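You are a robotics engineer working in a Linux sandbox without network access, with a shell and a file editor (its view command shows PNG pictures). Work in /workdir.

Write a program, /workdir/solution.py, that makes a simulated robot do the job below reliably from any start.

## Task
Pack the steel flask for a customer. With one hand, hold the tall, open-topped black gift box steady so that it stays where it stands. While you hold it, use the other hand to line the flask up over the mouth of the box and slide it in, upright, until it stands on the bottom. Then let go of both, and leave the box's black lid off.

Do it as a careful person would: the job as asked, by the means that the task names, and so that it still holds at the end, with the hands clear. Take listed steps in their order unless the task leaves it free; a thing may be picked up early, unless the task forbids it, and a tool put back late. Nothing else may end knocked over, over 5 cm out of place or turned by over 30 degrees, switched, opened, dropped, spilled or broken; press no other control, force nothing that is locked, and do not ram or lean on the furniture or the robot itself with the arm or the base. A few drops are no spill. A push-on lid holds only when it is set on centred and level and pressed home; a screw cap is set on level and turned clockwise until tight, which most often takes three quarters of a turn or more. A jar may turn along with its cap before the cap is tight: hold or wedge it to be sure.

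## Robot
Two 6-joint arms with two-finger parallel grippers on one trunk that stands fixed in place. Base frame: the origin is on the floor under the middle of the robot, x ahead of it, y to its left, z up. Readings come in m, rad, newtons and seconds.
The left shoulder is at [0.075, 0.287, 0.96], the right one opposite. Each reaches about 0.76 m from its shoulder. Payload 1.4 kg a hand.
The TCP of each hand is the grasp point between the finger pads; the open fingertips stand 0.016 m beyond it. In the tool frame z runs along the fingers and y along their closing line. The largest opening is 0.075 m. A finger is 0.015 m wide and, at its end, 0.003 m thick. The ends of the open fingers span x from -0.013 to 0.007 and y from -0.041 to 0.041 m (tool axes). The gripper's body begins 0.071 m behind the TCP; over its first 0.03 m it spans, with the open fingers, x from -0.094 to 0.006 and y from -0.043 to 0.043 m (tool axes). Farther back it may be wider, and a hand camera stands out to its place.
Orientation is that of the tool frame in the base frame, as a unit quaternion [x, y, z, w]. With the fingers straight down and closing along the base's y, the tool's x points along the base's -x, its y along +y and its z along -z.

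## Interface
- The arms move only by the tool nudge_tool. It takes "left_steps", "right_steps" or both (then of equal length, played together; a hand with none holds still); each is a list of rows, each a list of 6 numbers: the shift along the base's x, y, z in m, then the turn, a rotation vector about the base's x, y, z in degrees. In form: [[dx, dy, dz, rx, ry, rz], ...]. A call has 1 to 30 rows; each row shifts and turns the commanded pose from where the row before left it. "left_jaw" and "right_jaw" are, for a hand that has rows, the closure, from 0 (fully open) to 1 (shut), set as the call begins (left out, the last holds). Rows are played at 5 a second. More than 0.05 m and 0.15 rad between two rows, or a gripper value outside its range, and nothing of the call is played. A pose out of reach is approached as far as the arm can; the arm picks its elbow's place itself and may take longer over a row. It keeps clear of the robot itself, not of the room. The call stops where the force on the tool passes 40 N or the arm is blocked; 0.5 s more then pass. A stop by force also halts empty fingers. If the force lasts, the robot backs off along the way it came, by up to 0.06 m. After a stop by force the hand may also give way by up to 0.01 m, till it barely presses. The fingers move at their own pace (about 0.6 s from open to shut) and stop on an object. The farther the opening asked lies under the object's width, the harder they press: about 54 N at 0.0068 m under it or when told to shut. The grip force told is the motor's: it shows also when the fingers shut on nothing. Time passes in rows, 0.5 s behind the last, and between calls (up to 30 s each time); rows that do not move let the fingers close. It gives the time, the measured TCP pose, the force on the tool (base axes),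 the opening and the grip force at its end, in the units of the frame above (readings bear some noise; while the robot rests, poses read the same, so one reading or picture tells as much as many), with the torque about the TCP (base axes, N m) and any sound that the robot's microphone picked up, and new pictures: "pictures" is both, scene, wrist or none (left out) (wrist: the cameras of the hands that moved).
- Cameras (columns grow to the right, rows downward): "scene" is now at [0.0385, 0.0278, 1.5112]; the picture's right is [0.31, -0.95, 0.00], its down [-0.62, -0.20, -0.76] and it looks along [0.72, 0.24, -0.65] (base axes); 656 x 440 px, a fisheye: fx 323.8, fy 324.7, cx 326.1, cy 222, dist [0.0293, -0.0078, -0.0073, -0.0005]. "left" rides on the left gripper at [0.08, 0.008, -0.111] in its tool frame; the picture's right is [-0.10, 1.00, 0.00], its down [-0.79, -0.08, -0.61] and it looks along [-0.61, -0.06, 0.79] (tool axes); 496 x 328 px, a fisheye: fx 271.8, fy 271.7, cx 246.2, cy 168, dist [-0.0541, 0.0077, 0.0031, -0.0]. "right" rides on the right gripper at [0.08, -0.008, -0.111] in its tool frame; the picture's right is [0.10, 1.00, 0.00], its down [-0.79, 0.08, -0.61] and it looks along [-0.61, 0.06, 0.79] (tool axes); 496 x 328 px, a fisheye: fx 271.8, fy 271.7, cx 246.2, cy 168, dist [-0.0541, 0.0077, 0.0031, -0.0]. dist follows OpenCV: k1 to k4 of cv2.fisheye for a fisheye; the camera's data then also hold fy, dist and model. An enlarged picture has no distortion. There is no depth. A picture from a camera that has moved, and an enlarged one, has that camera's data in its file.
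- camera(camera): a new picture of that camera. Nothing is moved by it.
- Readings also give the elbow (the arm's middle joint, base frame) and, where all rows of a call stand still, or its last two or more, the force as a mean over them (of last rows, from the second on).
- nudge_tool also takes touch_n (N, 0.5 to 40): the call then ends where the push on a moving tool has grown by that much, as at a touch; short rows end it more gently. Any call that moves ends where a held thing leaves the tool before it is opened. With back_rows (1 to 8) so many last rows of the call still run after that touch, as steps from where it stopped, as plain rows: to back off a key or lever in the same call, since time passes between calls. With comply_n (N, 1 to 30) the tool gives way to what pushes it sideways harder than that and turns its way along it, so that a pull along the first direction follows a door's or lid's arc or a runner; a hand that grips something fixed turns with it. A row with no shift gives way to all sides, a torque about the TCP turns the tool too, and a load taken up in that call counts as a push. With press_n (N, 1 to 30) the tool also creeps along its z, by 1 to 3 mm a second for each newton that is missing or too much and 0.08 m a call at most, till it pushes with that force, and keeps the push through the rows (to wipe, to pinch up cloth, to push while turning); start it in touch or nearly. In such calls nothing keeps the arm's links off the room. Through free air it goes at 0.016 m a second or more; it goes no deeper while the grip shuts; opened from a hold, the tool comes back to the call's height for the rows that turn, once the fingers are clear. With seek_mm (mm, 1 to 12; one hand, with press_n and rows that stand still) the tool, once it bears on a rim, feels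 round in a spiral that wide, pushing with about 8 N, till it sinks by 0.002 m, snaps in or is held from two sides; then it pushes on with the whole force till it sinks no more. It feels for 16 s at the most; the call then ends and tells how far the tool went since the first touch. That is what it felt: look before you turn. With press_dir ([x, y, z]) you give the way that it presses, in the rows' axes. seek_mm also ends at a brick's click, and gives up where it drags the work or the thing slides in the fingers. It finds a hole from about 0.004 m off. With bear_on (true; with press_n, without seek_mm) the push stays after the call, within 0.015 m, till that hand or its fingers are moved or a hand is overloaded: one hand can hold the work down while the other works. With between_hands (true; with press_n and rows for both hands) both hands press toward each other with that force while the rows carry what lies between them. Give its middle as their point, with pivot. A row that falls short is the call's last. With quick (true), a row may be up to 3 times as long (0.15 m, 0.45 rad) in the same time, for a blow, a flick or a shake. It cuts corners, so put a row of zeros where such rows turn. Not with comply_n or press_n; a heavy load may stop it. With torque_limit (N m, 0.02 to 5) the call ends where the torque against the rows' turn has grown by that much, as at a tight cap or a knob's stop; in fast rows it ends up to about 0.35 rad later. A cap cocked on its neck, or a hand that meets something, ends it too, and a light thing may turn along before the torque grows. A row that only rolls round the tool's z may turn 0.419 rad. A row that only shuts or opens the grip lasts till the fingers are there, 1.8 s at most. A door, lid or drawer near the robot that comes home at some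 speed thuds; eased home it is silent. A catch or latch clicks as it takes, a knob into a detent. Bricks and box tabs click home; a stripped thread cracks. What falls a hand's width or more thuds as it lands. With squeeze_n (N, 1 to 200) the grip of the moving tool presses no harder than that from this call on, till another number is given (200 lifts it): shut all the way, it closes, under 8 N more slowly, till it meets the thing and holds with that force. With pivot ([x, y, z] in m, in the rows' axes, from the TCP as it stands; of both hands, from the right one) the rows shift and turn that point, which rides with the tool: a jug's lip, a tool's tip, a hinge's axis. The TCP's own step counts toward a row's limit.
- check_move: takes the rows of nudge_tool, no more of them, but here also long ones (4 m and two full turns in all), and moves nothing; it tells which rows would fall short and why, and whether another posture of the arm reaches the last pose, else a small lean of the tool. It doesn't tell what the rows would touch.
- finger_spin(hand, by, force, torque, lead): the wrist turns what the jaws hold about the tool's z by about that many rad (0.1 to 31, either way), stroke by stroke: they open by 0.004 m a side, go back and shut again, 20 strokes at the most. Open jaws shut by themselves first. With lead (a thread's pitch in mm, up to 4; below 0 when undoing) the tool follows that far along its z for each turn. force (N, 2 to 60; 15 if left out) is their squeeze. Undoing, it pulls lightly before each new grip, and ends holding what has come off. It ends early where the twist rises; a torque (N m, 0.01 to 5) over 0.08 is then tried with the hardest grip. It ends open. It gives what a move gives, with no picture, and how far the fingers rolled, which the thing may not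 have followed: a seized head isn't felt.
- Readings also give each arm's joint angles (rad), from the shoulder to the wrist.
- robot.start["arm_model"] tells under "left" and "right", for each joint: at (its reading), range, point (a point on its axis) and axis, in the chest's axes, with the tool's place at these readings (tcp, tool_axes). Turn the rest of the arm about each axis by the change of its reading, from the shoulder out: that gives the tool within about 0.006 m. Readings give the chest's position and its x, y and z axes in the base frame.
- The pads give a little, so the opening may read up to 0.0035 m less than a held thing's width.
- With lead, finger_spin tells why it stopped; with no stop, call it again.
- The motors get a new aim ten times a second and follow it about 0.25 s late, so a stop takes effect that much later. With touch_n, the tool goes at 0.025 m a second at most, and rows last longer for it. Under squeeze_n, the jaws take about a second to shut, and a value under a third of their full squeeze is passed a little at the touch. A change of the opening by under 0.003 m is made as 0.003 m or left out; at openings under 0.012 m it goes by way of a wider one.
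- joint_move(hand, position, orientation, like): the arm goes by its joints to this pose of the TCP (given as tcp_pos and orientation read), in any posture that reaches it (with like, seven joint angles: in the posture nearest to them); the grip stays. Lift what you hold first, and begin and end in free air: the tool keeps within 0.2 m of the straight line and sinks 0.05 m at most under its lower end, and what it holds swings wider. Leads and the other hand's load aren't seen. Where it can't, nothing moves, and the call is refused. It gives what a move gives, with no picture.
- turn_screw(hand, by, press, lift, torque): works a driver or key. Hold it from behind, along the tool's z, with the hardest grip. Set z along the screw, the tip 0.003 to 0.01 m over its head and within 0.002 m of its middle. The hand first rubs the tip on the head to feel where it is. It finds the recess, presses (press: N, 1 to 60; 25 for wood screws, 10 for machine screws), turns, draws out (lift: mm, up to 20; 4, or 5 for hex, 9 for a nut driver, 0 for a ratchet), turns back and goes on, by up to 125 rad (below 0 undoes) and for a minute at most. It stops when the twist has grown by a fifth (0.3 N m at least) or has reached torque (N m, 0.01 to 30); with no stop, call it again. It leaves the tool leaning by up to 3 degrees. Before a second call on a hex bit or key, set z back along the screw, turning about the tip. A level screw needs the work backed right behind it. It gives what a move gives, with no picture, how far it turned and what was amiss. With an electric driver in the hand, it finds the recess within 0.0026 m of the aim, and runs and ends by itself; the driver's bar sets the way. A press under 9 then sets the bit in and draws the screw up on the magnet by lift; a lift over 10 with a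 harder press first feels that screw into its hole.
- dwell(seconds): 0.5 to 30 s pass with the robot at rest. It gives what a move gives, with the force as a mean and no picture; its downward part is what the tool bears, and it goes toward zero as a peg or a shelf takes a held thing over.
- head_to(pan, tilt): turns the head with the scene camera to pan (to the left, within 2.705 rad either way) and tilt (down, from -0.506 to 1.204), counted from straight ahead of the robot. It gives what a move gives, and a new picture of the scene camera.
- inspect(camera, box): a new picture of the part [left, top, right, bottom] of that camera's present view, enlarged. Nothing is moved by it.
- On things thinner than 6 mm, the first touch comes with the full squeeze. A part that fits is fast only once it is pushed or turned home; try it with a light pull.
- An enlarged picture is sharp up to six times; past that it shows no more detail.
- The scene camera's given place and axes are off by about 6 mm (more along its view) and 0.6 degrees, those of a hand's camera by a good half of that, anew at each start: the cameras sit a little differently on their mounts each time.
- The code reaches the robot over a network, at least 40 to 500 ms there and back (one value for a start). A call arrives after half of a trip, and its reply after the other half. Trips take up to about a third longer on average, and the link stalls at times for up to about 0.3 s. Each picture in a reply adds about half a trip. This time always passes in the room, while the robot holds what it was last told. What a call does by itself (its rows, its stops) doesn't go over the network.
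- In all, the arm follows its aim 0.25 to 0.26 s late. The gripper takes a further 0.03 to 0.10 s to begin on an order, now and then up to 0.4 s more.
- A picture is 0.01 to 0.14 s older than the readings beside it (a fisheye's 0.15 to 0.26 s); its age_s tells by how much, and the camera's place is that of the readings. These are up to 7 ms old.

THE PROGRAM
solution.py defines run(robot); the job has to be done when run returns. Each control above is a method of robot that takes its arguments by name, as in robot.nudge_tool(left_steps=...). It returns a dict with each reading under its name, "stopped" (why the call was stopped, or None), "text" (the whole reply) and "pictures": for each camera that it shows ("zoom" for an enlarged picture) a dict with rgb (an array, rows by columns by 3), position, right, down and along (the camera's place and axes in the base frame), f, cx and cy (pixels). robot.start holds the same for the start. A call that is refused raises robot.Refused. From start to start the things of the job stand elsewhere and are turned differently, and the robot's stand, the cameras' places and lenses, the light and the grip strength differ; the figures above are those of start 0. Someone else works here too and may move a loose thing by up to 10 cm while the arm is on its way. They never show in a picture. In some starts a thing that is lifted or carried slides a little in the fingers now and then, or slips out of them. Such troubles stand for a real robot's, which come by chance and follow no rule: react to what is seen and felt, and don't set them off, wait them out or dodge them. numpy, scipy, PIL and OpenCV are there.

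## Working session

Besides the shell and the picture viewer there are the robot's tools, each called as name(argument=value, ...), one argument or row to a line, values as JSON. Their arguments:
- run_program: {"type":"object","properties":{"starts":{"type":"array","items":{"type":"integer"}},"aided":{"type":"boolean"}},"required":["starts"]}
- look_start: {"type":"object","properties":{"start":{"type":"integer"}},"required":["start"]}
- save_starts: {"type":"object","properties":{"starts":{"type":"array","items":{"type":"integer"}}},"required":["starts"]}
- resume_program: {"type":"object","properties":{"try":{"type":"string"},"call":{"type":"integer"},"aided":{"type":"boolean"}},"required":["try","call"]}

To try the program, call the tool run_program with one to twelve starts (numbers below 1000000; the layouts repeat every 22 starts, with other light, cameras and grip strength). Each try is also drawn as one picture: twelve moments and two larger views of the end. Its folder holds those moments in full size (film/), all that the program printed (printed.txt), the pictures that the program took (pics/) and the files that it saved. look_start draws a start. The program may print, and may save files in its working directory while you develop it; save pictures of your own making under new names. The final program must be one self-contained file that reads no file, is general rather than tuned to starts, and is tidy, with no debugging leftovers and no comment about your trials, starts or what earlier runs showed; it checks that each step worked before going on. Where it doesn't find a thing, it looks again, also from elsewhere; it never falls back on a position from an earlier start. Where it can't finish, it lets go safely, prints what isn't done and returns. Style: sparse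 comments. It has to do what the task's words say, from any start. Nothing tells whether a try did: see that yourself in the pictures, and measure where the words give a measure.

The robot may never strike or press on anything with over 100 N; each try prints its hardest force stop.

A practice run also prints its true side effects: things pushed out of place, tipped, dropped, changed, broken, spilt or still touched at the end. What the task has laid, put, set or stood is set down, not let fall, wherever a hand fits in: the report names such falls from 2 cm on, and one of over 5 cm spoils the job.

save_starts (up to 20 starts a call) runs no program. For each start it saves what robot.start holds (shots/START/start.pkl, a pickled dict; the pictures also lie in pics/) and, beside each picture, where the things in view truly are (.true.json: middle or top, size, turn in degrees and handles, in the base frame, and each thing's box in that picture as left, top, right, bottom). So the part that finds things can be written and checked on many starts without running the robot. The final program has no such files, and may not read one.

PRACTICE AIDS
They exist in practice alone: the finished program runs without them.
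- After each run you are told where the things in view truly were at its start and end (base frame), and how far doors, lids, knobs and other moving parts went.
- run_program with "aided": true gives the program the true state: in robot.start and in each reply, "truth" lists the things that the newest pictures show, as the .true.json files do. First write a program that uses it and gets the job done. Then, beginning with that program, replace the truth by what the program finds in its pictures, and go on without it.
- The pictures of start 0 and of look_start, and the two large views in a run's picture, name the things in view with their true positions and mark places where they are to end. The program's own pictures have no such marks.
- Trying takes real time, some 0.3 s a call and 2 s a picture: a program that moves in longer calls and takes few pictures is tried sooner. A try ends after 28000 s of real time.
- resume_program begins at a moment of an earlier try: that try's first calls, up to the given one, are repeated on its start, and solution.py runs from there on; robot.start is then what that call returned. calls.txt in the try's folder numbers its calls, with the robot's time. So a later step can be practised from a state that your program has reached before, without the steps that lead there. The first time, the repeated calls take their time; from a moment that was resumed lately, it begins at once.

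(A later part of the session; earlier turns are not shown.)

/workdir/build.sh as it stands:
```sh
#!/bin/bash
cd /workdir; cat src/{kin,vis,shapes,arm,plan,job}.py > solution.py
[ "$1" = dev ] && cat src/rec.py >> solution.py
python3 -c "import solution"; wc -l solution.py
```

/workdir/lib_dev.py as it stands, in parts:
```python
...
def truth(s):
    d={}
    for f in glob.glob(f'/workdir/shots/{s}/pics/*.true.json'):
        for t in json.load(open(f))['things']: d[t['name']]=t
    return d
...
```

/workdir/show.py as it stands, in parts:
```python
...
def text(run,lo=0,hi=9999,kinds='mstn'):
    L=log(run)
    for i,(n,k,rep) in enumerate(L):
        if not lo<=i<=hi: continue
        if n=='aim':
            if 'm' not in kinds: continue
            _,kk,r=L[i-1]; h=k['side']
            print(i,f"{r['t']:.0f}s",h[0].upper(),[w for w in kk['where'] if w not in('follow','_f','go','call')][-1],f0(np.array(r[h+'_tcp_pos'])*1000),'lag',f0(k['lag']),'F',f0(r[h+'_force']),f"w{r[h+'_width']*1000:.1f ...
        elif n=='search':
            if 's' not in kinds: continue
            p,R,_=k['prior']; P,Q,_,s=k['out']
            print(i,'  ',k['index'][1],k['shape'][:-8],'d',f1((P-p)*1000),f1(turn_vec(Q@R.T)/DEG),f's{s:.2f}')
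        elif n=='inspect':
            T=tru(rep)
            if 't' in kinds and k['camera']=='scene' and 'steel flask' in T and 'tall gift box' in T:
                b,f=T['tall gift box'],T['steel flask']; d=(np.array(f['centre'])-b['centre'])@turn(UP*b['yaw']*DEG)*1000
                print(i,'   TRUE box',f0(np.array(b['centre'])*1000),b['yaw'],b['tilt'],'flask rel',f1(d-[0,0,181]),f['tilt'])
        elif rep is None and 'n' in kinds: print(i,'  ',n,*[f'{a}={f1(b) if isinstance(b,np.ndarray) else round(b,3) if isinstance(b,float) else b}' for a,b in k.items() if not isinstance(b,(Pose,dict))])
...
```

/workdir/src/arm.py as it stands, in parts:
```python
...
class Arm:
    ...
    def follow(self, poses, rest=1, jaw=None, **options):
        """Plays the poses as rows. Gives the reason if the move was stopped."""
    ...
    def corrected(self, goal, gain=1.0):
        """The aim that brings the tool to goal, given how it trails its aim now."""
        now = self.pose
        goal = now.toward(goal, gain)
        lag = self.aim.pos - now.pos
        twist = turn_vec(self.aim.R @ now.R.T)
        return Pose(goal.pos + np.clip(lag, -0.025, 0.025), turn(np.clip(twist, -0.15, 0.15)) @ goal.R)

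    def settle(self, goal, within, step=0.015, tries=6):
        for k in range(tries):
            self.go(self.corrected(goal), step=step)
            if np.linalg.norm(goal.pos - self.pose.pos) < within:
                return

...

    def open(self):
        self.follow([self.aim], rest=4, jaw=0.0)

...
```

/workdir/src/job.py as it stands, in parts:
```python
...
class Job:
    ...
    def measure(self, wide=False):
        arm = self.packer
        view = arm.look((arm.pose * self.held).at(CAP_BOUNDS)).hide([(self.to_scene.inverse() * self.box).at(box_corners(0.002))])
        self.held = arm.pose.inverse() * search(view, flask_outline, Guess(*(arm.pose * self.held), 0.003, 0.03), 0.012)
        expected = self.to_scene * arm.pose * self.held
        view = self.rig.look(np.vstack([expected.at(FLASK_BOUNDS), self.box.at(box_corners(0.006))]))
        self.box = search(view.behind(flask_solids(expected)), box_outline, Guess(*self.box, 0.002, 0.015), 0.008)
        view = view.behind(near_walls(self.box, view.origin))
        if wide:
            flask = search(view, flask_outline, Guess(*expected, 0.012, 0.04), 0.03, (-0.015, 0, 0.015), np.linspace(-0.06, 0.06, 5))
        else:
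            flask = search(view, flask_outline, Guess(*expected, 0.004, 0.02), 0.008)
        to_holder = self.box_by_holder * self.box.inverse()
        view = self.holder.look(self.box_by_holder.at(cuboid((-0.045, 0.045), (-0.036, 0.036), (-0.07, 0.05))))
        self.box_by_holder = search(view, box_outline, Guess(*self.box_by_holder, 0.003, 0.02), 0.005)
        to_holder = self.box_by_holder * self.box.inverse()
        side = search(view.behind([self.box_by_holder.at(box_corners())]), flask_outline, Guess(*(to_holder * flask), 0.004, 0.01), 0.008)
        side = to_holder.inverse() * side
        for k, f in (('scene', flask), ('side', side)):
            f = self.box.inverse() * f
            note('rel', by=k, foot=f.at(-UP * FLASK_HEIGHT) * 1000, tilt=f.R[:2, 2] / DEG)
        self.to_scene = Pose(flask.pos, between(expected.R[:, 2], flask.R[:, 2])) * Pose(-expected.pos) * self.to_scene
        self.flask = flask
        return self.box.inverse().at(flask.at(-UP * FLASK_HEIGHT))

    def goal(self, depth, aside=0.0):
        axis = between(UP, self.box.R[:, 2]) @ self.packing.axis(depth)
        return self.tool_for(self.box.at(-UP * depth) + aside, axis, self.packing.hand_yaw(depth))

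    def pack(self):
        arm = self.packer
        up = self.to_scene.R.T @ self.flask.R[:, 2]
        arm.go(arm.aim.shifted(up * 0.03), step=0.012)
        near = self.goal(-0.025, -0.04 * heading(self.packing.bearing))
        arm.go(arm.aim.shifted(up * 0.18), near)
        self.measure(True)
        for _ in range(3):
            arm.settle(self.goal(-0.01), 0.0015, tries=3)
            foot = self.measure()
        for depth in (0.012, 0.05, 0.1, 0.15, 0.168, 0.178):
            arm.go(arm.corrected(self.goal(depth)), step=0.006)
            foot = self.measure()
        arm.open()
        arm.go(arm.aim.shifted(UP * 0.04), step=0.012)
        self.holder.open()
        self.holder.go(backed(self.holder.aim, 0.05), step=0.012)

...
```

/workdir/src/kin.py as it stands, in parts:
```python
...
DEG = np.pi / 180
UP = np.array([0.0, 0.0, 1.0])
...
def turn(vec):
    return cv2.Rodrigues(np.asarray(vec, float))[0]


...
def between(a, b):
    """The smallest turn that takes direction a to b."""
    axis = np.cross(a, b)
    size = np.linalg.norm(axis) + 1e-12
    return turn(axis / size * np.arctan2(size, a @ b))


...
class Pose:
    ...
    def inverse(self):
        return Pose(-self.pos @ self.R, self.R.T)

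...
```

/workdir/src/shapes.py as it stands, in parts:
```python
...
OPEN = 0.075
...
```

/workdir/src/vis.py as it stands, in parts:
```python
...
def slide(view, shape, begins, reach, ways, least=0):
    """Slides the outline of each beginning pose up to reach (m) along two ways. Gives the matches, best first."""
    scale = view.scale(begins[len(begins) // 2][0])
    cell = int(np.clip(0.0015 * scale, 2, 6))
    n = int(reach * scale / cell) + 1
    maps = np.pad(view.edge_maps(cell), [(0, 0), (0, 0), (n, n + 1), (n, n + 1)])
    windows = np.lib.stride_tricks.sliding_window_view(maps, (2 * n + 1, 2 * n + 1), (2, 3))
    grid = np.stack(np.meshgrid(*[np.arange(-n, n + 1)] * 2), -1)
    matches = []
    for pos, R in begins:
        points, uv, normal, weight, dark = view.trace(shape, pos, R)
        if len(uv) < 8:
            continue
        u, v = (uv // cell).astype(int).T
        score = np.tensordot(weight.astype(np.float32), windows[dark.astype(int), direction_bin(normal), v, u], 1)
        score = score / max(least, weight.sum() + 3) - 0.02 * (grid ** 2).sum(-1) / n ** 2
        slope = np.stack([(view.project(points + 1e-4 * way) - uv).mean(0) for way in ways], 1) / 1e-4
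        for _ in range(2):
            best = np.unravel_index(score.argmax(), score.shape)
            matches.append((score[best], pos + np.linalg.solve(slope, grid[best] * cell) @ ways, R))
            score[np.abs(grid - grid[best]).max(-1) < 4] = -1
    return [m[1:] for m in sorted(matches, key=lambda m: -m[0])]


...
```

View /workdir/pics/m.png

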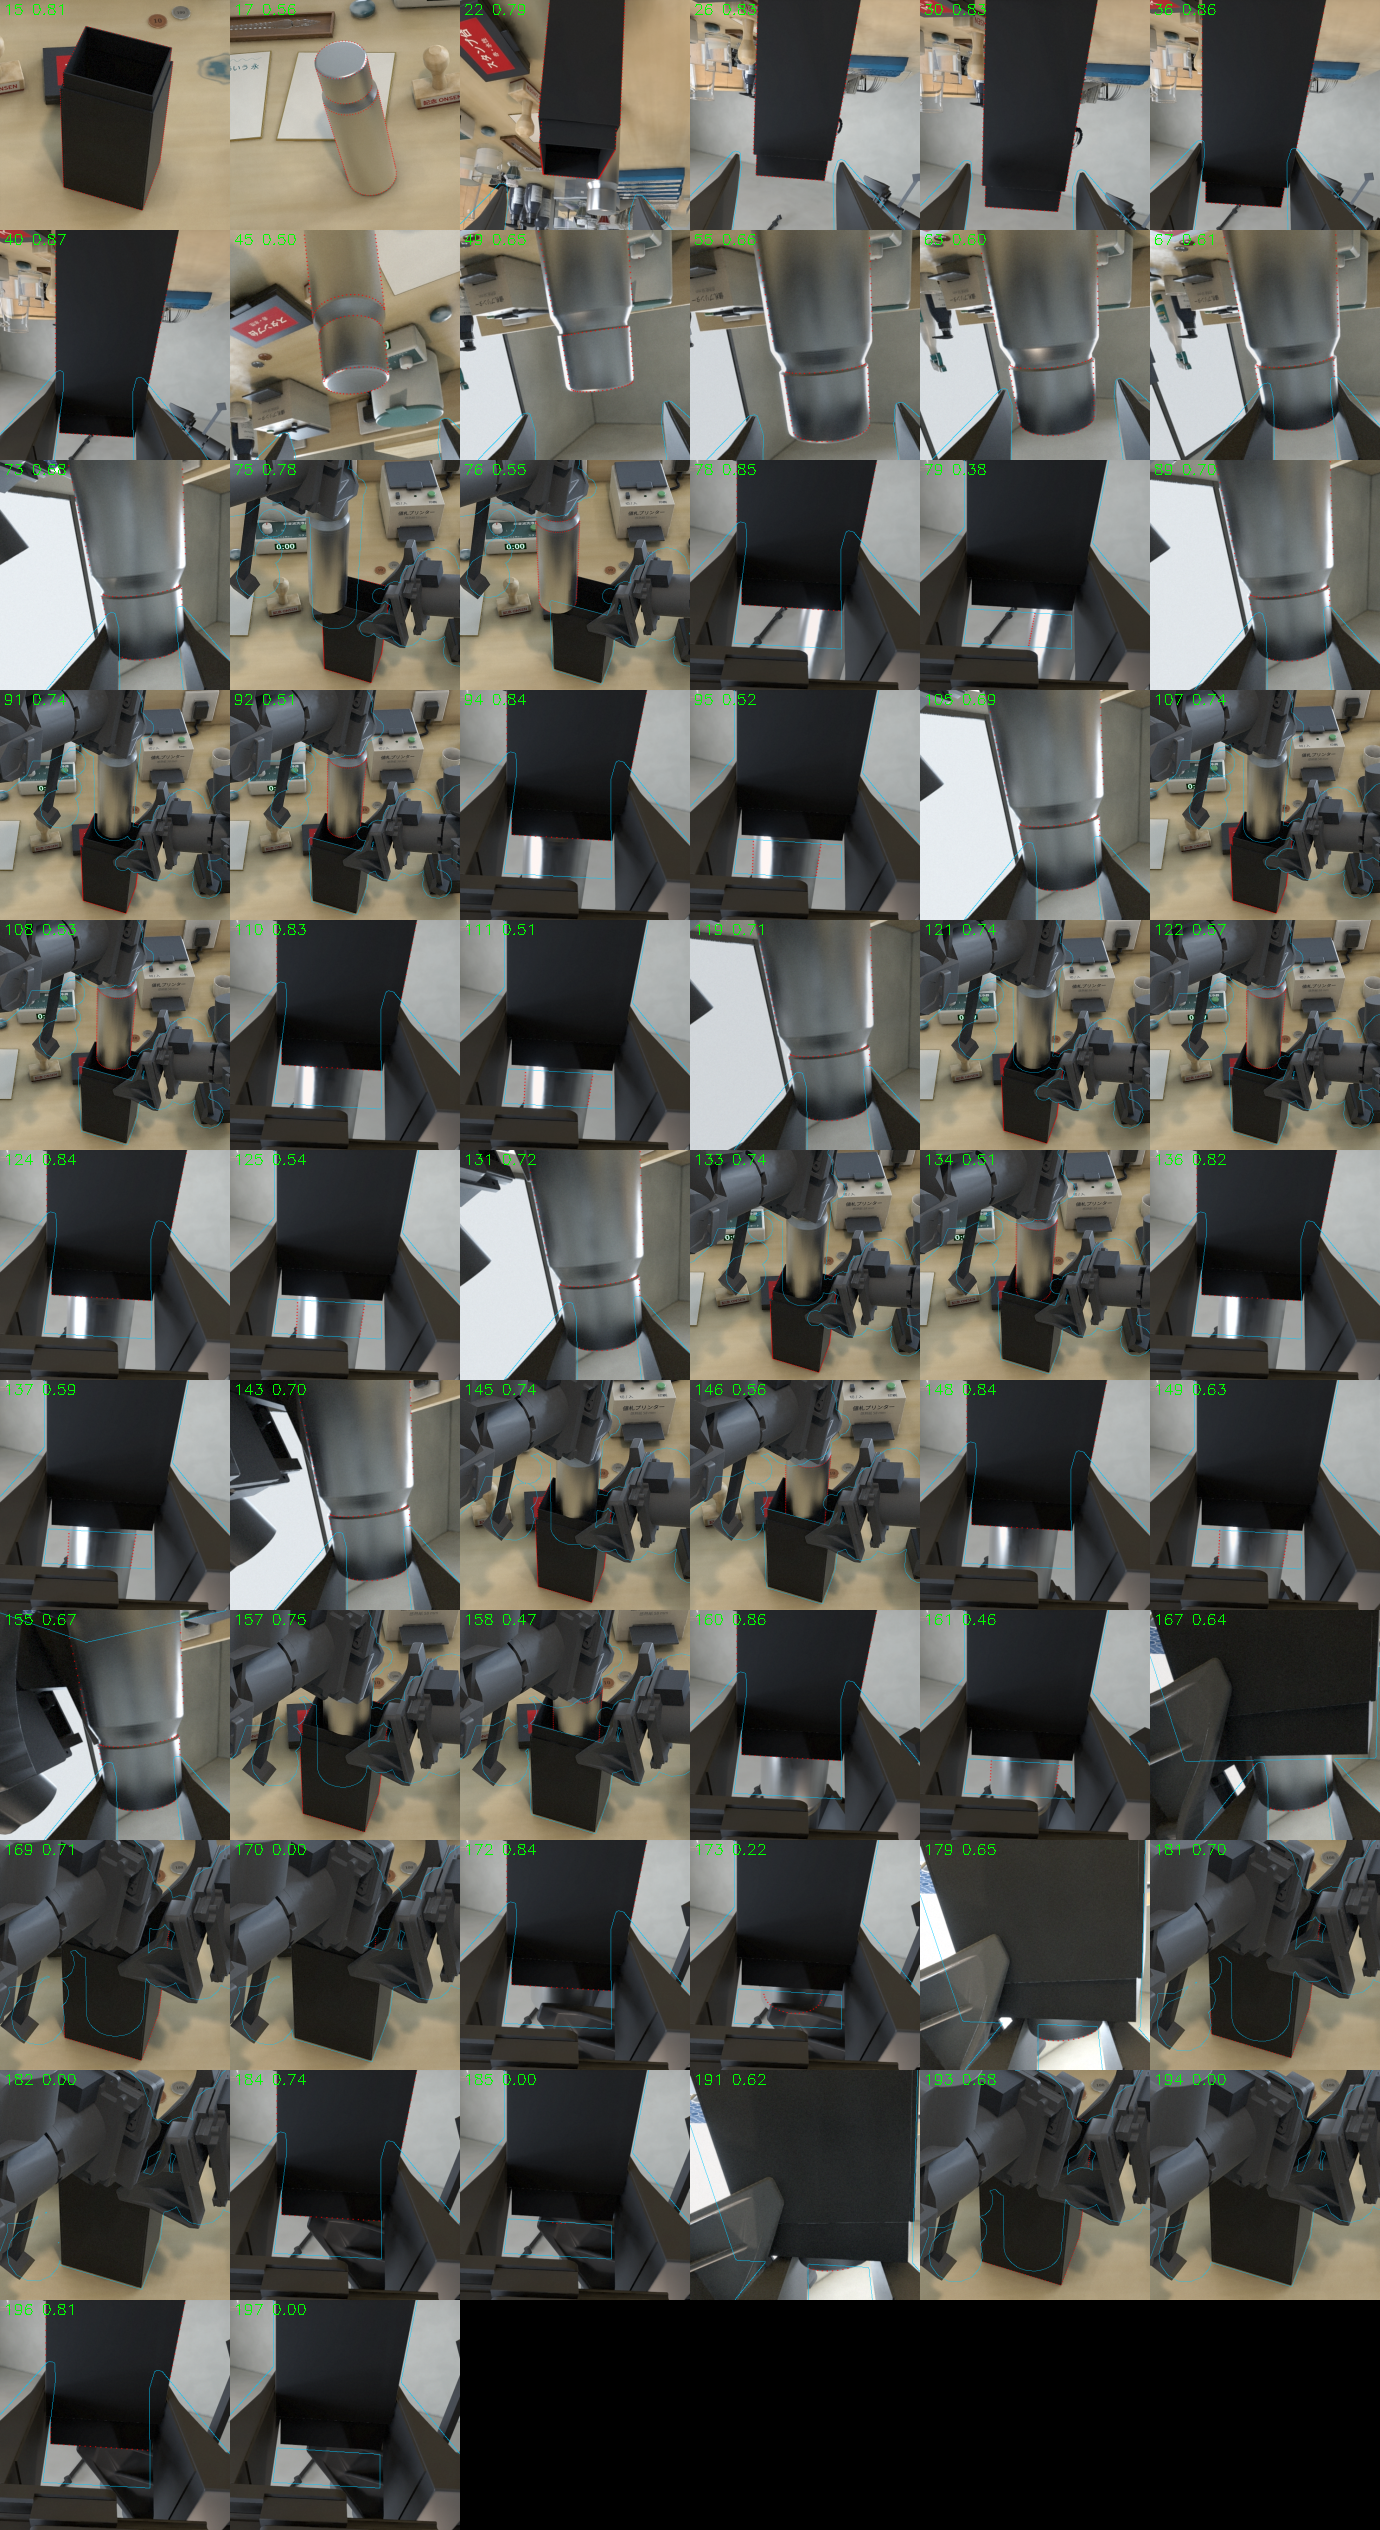

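```bash
cd /workdir
python3 - <<'E'
s=open('/workdir/src/arm.py').read()
s=s.replace("np.clip(lag, -0.025, 0.025)","np.clip(lag, -0.04, 0.04)")
s=s.replace('''    def open(self):
        self.follow([self.aim], rest=4, jaw=0.0)''','''    def open(self, width=OPEN):
        self.follow([self.aim], rest=4, jaw=1 - width / OPEN)''')
open('/workdir/src/arm.py','w').write(s)
s=open('/workdir/src/job.py').read()
s=s.replace("        arm.open()\n","        arm.open(0.053)\n")
s=s.replace("        side = to_holder.inverse() * side\n","        good = side.support > 0.42\n        side = to_holder.inverse() * side\n")
s=s.replace("        self.to_scene = Pose(flask.pos, between(expected","        flask = side if good and not wide else flask\n        self.to_scene = Pose(flask.pos, between(expected")
s=s.replace("for _ in range(3):\n            arm.settle(self.goal(-0.01)","for _ in range(2):\n            arm.settle(self.goal(-0.01)")
s=s.replace("(0.012, 0.05, 0.1, 0.15, 0.168, 0.178)","(0.012, 0.06, 0.12, 0.16, 0.178)")
open('/workdir/src/job.py','w').write(s)
s=open('/workdir/show.py').read()
s=s.replace("turn(UP*b['yaw']*DEG)*1000","turn(UP*(b['yaw']%180)*DEG)*1000")
open('/workdir/show.py','w').write(s)
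E
./build.sh dev
```

```text
959 solution.py
```

run_program(
  starts=[0,3,6,10,12,13],
  aided=true,
)

```text
start 0: the program ran to its end; ended at 96 s after 78 calls; force stops 0; side effects: none; picture: runs/007_start0/film.png
truly, at the start (base frame, m): tall gift box middle [0.619, -0.17, 0.891], turned -99.0 degrees; steel flask middle [0.429, 0.184, 0.896], turned -168.0 degrees; tall gift box inside top [0.619, -0.17, 0.805], turned -99.0 degrees; black box lid middle [0.546, -0.275, 0.825], turned -97.0 degrees
truly, at the end (base frame, m): tall gift box middle [0.62, -0.171, 0.891], turned -102.0 degrees; steel flask middle [0.622, -0.175, 0.898], turned -162.0 degrees; tall gift box inside top [0.62, -0.171, 0.805], turned -102.0 degrees; black box lid middle [0.546, -0.275, 0.825], turned -97.0 degrees; ink pad lid middle [0.684, -0.065, 0.819], turned to -0.0 degrees (shut 0.0, open 120.0); coin middle [0.769, -0.191, 0.804], turned -97.0 degrees; parcel scale middle [0.696, -0.409, 0.812], turned -97.0 degrees; ink pad middle [0.687, -0.065, 0.809], turned -97.0 degrees; coin middle [0.761, -0.16, 0.804], turned -97.0 degrees; printer power switch middle [0.873, -0.216, 0.896], slid to 0.0 (shut 0.0, open 0.01); print key middle [0.865, -0.285, 0.897], slid to -0.0 (shut 0.0, open 0.003); souvenir stamp middle [0.694, 0.044, 0.842], turned -87.0 degrees; bath start key middle [0.863, -0.021, 0.852], slid to -0.0 (shut 0.0, open 0.003); ticket printer middle [0.892, -0.256, 0.847], turned -97.0 degrees; printer lid middle [0.938, -0.261, 0.896], turned to -0.0 degrees (shut 0.0, open 105.0); bath timer dial middle [0.872, 0.054, 0.853], turned to 0.0 degrees (shut 0.0, open 180.0)
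truly, parts that move: parcel scale tare button slides from 0 (shut) to 2 (open) mm: -0 at the start, -0 to -0 on the way, -0 at the end; print key slides from 0 (shut) to 3 (open) mm: -0 at the start, -0 to -0 on the way, -0 at the end; ink pad lid turns from 0 (shut) to 120 (open) degrees: -0 at the start, -0 to -0 on the way, -0 at the end; printer power switch slides from 0 (shut) to 10 (open) mm: 0 at the start, 0 to 0 on the way, 0 at the end; printer lid turns from 0 (shut) to 105 (open) degrees: -0 at the start, -0 to -0 on the way, -0 at the end; bath start key slides from 0 (shut) to 3 (open) mm: -0 at the start, -0 to -0 on the way, -0 at the end; bath timer dial turns from 0 (shut) to 180 (open) degrees: 0 at the start, 0 to 0 on the way, 0 at the end; bath lid turns from 0 (shut) to 105 (open) degrees: -0 at the start, -0 to -0 on the way, -0 at the end

start 3: the program ran to its end; ended at 122 s after 79 calls; force stops 0; side effects: none; picture: runs/007_start3/film.png
truly, at the start (base frame, m): tall gift box middle [0.5, -0.054, 0.883], turned -18.0 degrees; steel flask middle [0.452, 0.195, 0.888], turned 144.0 degrees; tall gift box inside top [0.5, -0.054, 0.797], turned -18.0 degrees; souvenir stamp middle [0.684, 0.172, 0.834], turned -77.0 degrees
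truly, at the end (base frame, m): tall gift box middle [0.499, -0.06, 0.883], turned -19.0 degrees; steel flask middle [0.606, 0.005, 0.82], turned 38.0 degrees; tall gift box inside top [0.499, -0.06, 0.797], turned -19.0 degrees; black box lid middle [0.594, -0.169, 0.816], turned -87.0 degrees; ink pad lid middle [0.693, 0.062, 0.81], turned to -0.0 degrees (shut 0.0, open 120.0); souvenir stamp middle [0.684, 0.172, 0.834], turned -77.0 degrees; parcel scale middle [0.765, -0.274, 0.804], turned -87.0 degrees; printer power switch middle [0.906, -0.054, 0.888], slid to 0.0 (shut 0.0, open 0.01); bath start key middle [0.862, 0.137, 0.843], slid to -0.0 (shut 0.0, open 0.003); writing board middle [0.687, 0.292, 0.796], turned -91.0 degrees
truly, parts that move: ink pad lid turns from 0 (shut) to 120 (open) degrees: -0 at the start, -0 to -0 on the way, -0 at the end; parcel scale tare button slides from 0 (shut) to 2 (open) mm: -0 at the start, -0 to -0 on the way, -0 at the end; printer power switch slides from 0 (shut) to 10 (open) mm: 0 at the start, 0 to 0 on the way, 0 at the end; bath start key slides from 0 (shut) to 3 (open) mm: -0 at the start, -0 to -0 on the way, -0 at the end; print key slides from 0 (shut) to 3 (open) mm: -0 at the start, -0 to -0 on the way, -0 at the end; bath timer dial turns from 0 (shut) to 180 (open) degrees: 0 at the start, 0 to 0 on the way, 0 at the end

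start 6: the program ran to its end; ended at 103 s after 82 calls; force stops 0; side effects: none; picture: runs/007_start6/film.png
truly, at the start (base frame, m): tall gift box middle [0.503, -0.049, 0.887], turned 80.0 degrees; steel flask middle [0.475, 0.052, 0.892], turned -72.0 degrees; tall gift box inside top [0.503, -0.049, 0.801], turned 80.0 degrees; black box lid middle [0.639, -0.235, 0.821], turned -95.0 degrees
truly, at the end (base frame, m): tall gift box middle [0.504, -0.05, 0.887], turned 80.0 degrees; steel flask middle [0.507, -0.055, 0.894], turned -59.0 degrees; tall gift box inside top [0.504, -0.05, 0.801], turned 80.0 degrees; ink pad lid middle [0.772, -0.022, 0.815], turned to -0.0 degrees (shut 0.0, open 120.0); ink pad middle [0.775, -0.022, 0.805], turned -95.0 degrees; souvenir stamp middle [0.78, 0.088, 0.838], turned -85.0 degrees; parcel scale middle [0.792, -0.366, 0.808], turned -95.0 degrees; writing board middle [0.802, 0.206, 0.8], turned -99.0 degrees
truly, parts that move: parcel scale tare button slides from 0 (shut) to 2 (open) mm: -0 at the start, -0 to -0 on the way, -0 at the end; ink pad lid turns from 0 (shut) to 120 (open) degrees: -0 at the start, -0 to -0 on the way, -0 at the end

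start 10: the program ran to its end; ended at 68 s after 38 calls; force stops 0; side effects: tall box is still touched; picture: runs/007_start10/film.png
truly, at the start (base frame, m): tall gift box middle [0.405, -0.056, 0.893], turned -40.0 degrees; steel flask middle [0.421, 0.213, 0.898], turned 69.0 degrees; black box lid middle [0.555, -0.271, 0.827], turned -88.0 degrees; ink pad lid middle [0.659, -0.042, 0.82], turned to -0.0 degrees (shut 0.0, open 120.0); souvenir stamp middle [0.652, 0.068, 0.844], turned -78.0 degrees; pen box middle [0.484, 0.482, 0.822], turned -88.0 degrees; writing board middle [0.658, 0.188, 0.806], turned -92.0 degrees; ink pad middle [0.662, -0.042, 0.811], turned -88.0 degrees; glass pen middle [0.484, 0.482, 0.834], turned -88.0 degrees; pen box lid middle [0.484, 0.482, 0.816], turned -88.0 degrees; writing board middle [0.657, 0.333, 0.806], turned -85.0 degrees; pen box middle [0.484, 0.528, 0.822], turned -88.0 degrees
truly, at the end (base frame, m): tall gift box middle [0.405, -0.056, 0.893], turned -40.0 degrees; steel flask middle [0.407, 0.214, 0.898], turned 70.0 degrees; tall gift box inside top [0.405, -0.056, 0.807], turned -40.0 degrees; ink pad lid middle [0.659, -0.042, 0.82], turned to -0.0 degrees (shut 0.0, open 120.0); ink pad middle [0.662, -0.042, 0.811], turned -88.0 degrees; souvenir stamp middle [0.652, 0.068, 0.844], turned -78.0 degrees; black box lid middle [0.555, -0.271, 0.827], turned -88.0 degrees; writing board middle [0.658, 0.188, 0.806], turned -92.0 degrees; glass pen middle [0.484, 0.482, 0.834], turned -88.0 degrees; writing board middle [0.657, 0.333, 0.806], turned -85.0 degrees; pen box middle [0.484, 0.482, 0.822], turned -88.0 degrees; pen box lid middle [0.484, 0.482, 0.816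], turned -88.0 degrees; glass pen middle [0.486, 0.528, 0.834], turned -88.0 degrees; pen box middle [0.484, 0.528, 0.822], turned -88.0 degrees; nib guard middle [0.559, 0.531, 0.837], turned -88.0 degrees; ink bottle cap middle [0.67, 0.514, 0.951], turned -78.0 degrees
truly, parts that move: ink pad lid turns from 0 (shut) to 120 (open) degrees: -0 at the start, -0 to -0 on the way, -0 at the end; parcel scale tare button slides from 0 (shut) to 2 (open) mm: -0 at the start, -0 to -0 on the way, -0 at the end
Not done: the left arm was stopped: stopped in row 4 (left hand): the held thing left the tool; the commanded pose is now the measured one

start 12: the program ran to its end; ended at 95 s after 77 calls; force stops 0; side effects: tall box is still touched; flask is still touched; picture: runs/007_start12/film.png
truly, at the start (base frame, m): tall gift box middle [0.411, -0.296, 0.881], turned 177.0 degrees; steel flask middle [0.528, 0.136, 0.886], turned -83.0 degrees; tall gift box inside top [0.411, -0.296, 0.794], turned 177.0 degrees; black box lid middle [0.539, -0.341, 0.814], turned -95.0 degrees
truly, at the end (base frame, m): tall gift box middle [0.394, -0.283, 0.889], turned -167.0 degrees; steel flask middle [0.361, -0.324, 1.033], turned 170.0 degrees; tall gift box inside top [0.411, -0.288, 0.805], turned -167.0 degrees; black box lid middle [0.539, -0.341, 0.814], turned -95.0 degrees; parcel scale tare button middle [0.603, -0.517, 0.812], slid to -0.0 (shut 0.0, open 0.002); ink pad lid middle [0.67, -0.127, 0.808], turned to -0.0 degrees (shut 0.0, open 120.0); ink pad middle [0.673, -0.127, 0.799], turned -95.0 degrees; parcel scale middle [0.694, -0.47, 0.802], turned -95.0 degrees
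truly, parts that move: parcel scale tare button slides from 0 (shut) to 2 (open) mm: -0 at the start, -0 to -0 on the way, -0 at the end; ink pad lid turns from 0 (shut) to 120 (open) degrees: -0 at the start, -0 to -0 on the way, -0 at the end

start 13: the program ran to its end; ended at 92 s after 77 calls; force stops 0; side effects: none; picture: runs/007_start13/film.png
truly, at the start (base frame, m): tall gift box middle [0.494, -0.066, 0.881], turned 64.0 degrees; steel flask middle [0.335, 0.12, 0.886], turned 36.0 degrees; black box lid middle [0.508, -0.255, 0.814], turned -90.0 degrees; souvenir stamp middle [0.62, 0.079, 0.832], turned -80.0 degrees; writing board middle [0.631, 0.199, 0.794], turned -94.0 degrees; ink pad lid middle [0.622, -0.031, 0.808], turned to -0.0 degrees (shut 0.0, open 120.0); ink pad middle [0.625, -0.031, 0.799], turned -90.0 degrees; writing board middle [0.638, 0.344, 0.794], turned -87.0 degrees; parcel scale tare button middle [0.585, -0.426, 0.812], slid to -0.0 (shut 0.0, open 0.002)
truly, at the end (base frame, m): tall gift box middle [0.494, -0.066, 0.881], turned 64.0 degrees; steel flask middle [0.498, -0.065, 0.888], turned 34.0 degrees; tall gift box inside top [0.494, -0.066, 0.795], turned 64.0 degrees; black box lid middle [0.508, -0.255, 0.814], turned -90.0 degrees; ink pad lid middle [0.622, -0.031, 0.808], turned to -0.0 degrees (shut 0.0, open 120.0); ink pad middle [0.625, -0.031, 0.799], turned -90.0 degrees; souvenir stamp middle [0.62, 0.079, 0.832], turned -80.0 degrees; coin middle [0.709, -0.117, 0.794], turned -90.0 degrees; coin middle [0.721, -0.147, 0.794], turned -90.0 degrees; parcel scale middle [0.672, -0.371, 0.802], turned -90.0 degrees; bath start key middle [0.795, 0.033, 0.842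], slid to -0.0 (shut 0.0, open 0.003); printer power switch middle [0.826, -0.161, 0.886], slid to 0.0 (shut 0.0, open 0.01); writing board middle [0.631, 0.199, 0.794], turned -94.0 degrees; bath timer dial middle [0.796, 0.108, 0.843], turned to 0.0 degrees (shut 0.0, open 180.0); tester pen rest middle [0.771, 0.178, 0.799], turned -90.0 degrees; bath lid middle [0.889, 0.072, 0.91], turned to -0.0 degrees (shut 0.0, open 105.0)
truly, parts that move: ink pad lid turns from 0 (shut) to 120 (open) degrees: -0 at the start, -0 to -0 on the way, -0 at the end; parcel scale tare button slides from 0 (shut) to 2 (open) mm: -0 at the start, -0 to -0 on the way, -0 at the end; printer power switch slides from 0 (shut) to 10 (open) mm: 0 at the start, 0 to 0 on the way, 0 at the end; print key slides from 0 (shut) to 3 (open) mm: -0 at the start, -0 to -0 on the way, -0 at the end; bath timer dial turns from 0 (shut) to 180 (open) degrees: 0 at the start, 0 to 0 on the way, 0 at the end; printer lid turns from 0 (shut) to 105 (open) degrees: -0 at the start, -0 to -0 on the way, -0 at the end; bath lid turns from 0 (shut) to 105 (open) degrees: -0 at the start, -0 to -0 on the way, -0 at the end; bath start key slides from 0 (shut) to 3 (open) mm: -0 at the start, -0 to -0 on the way, -0 at the end
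```

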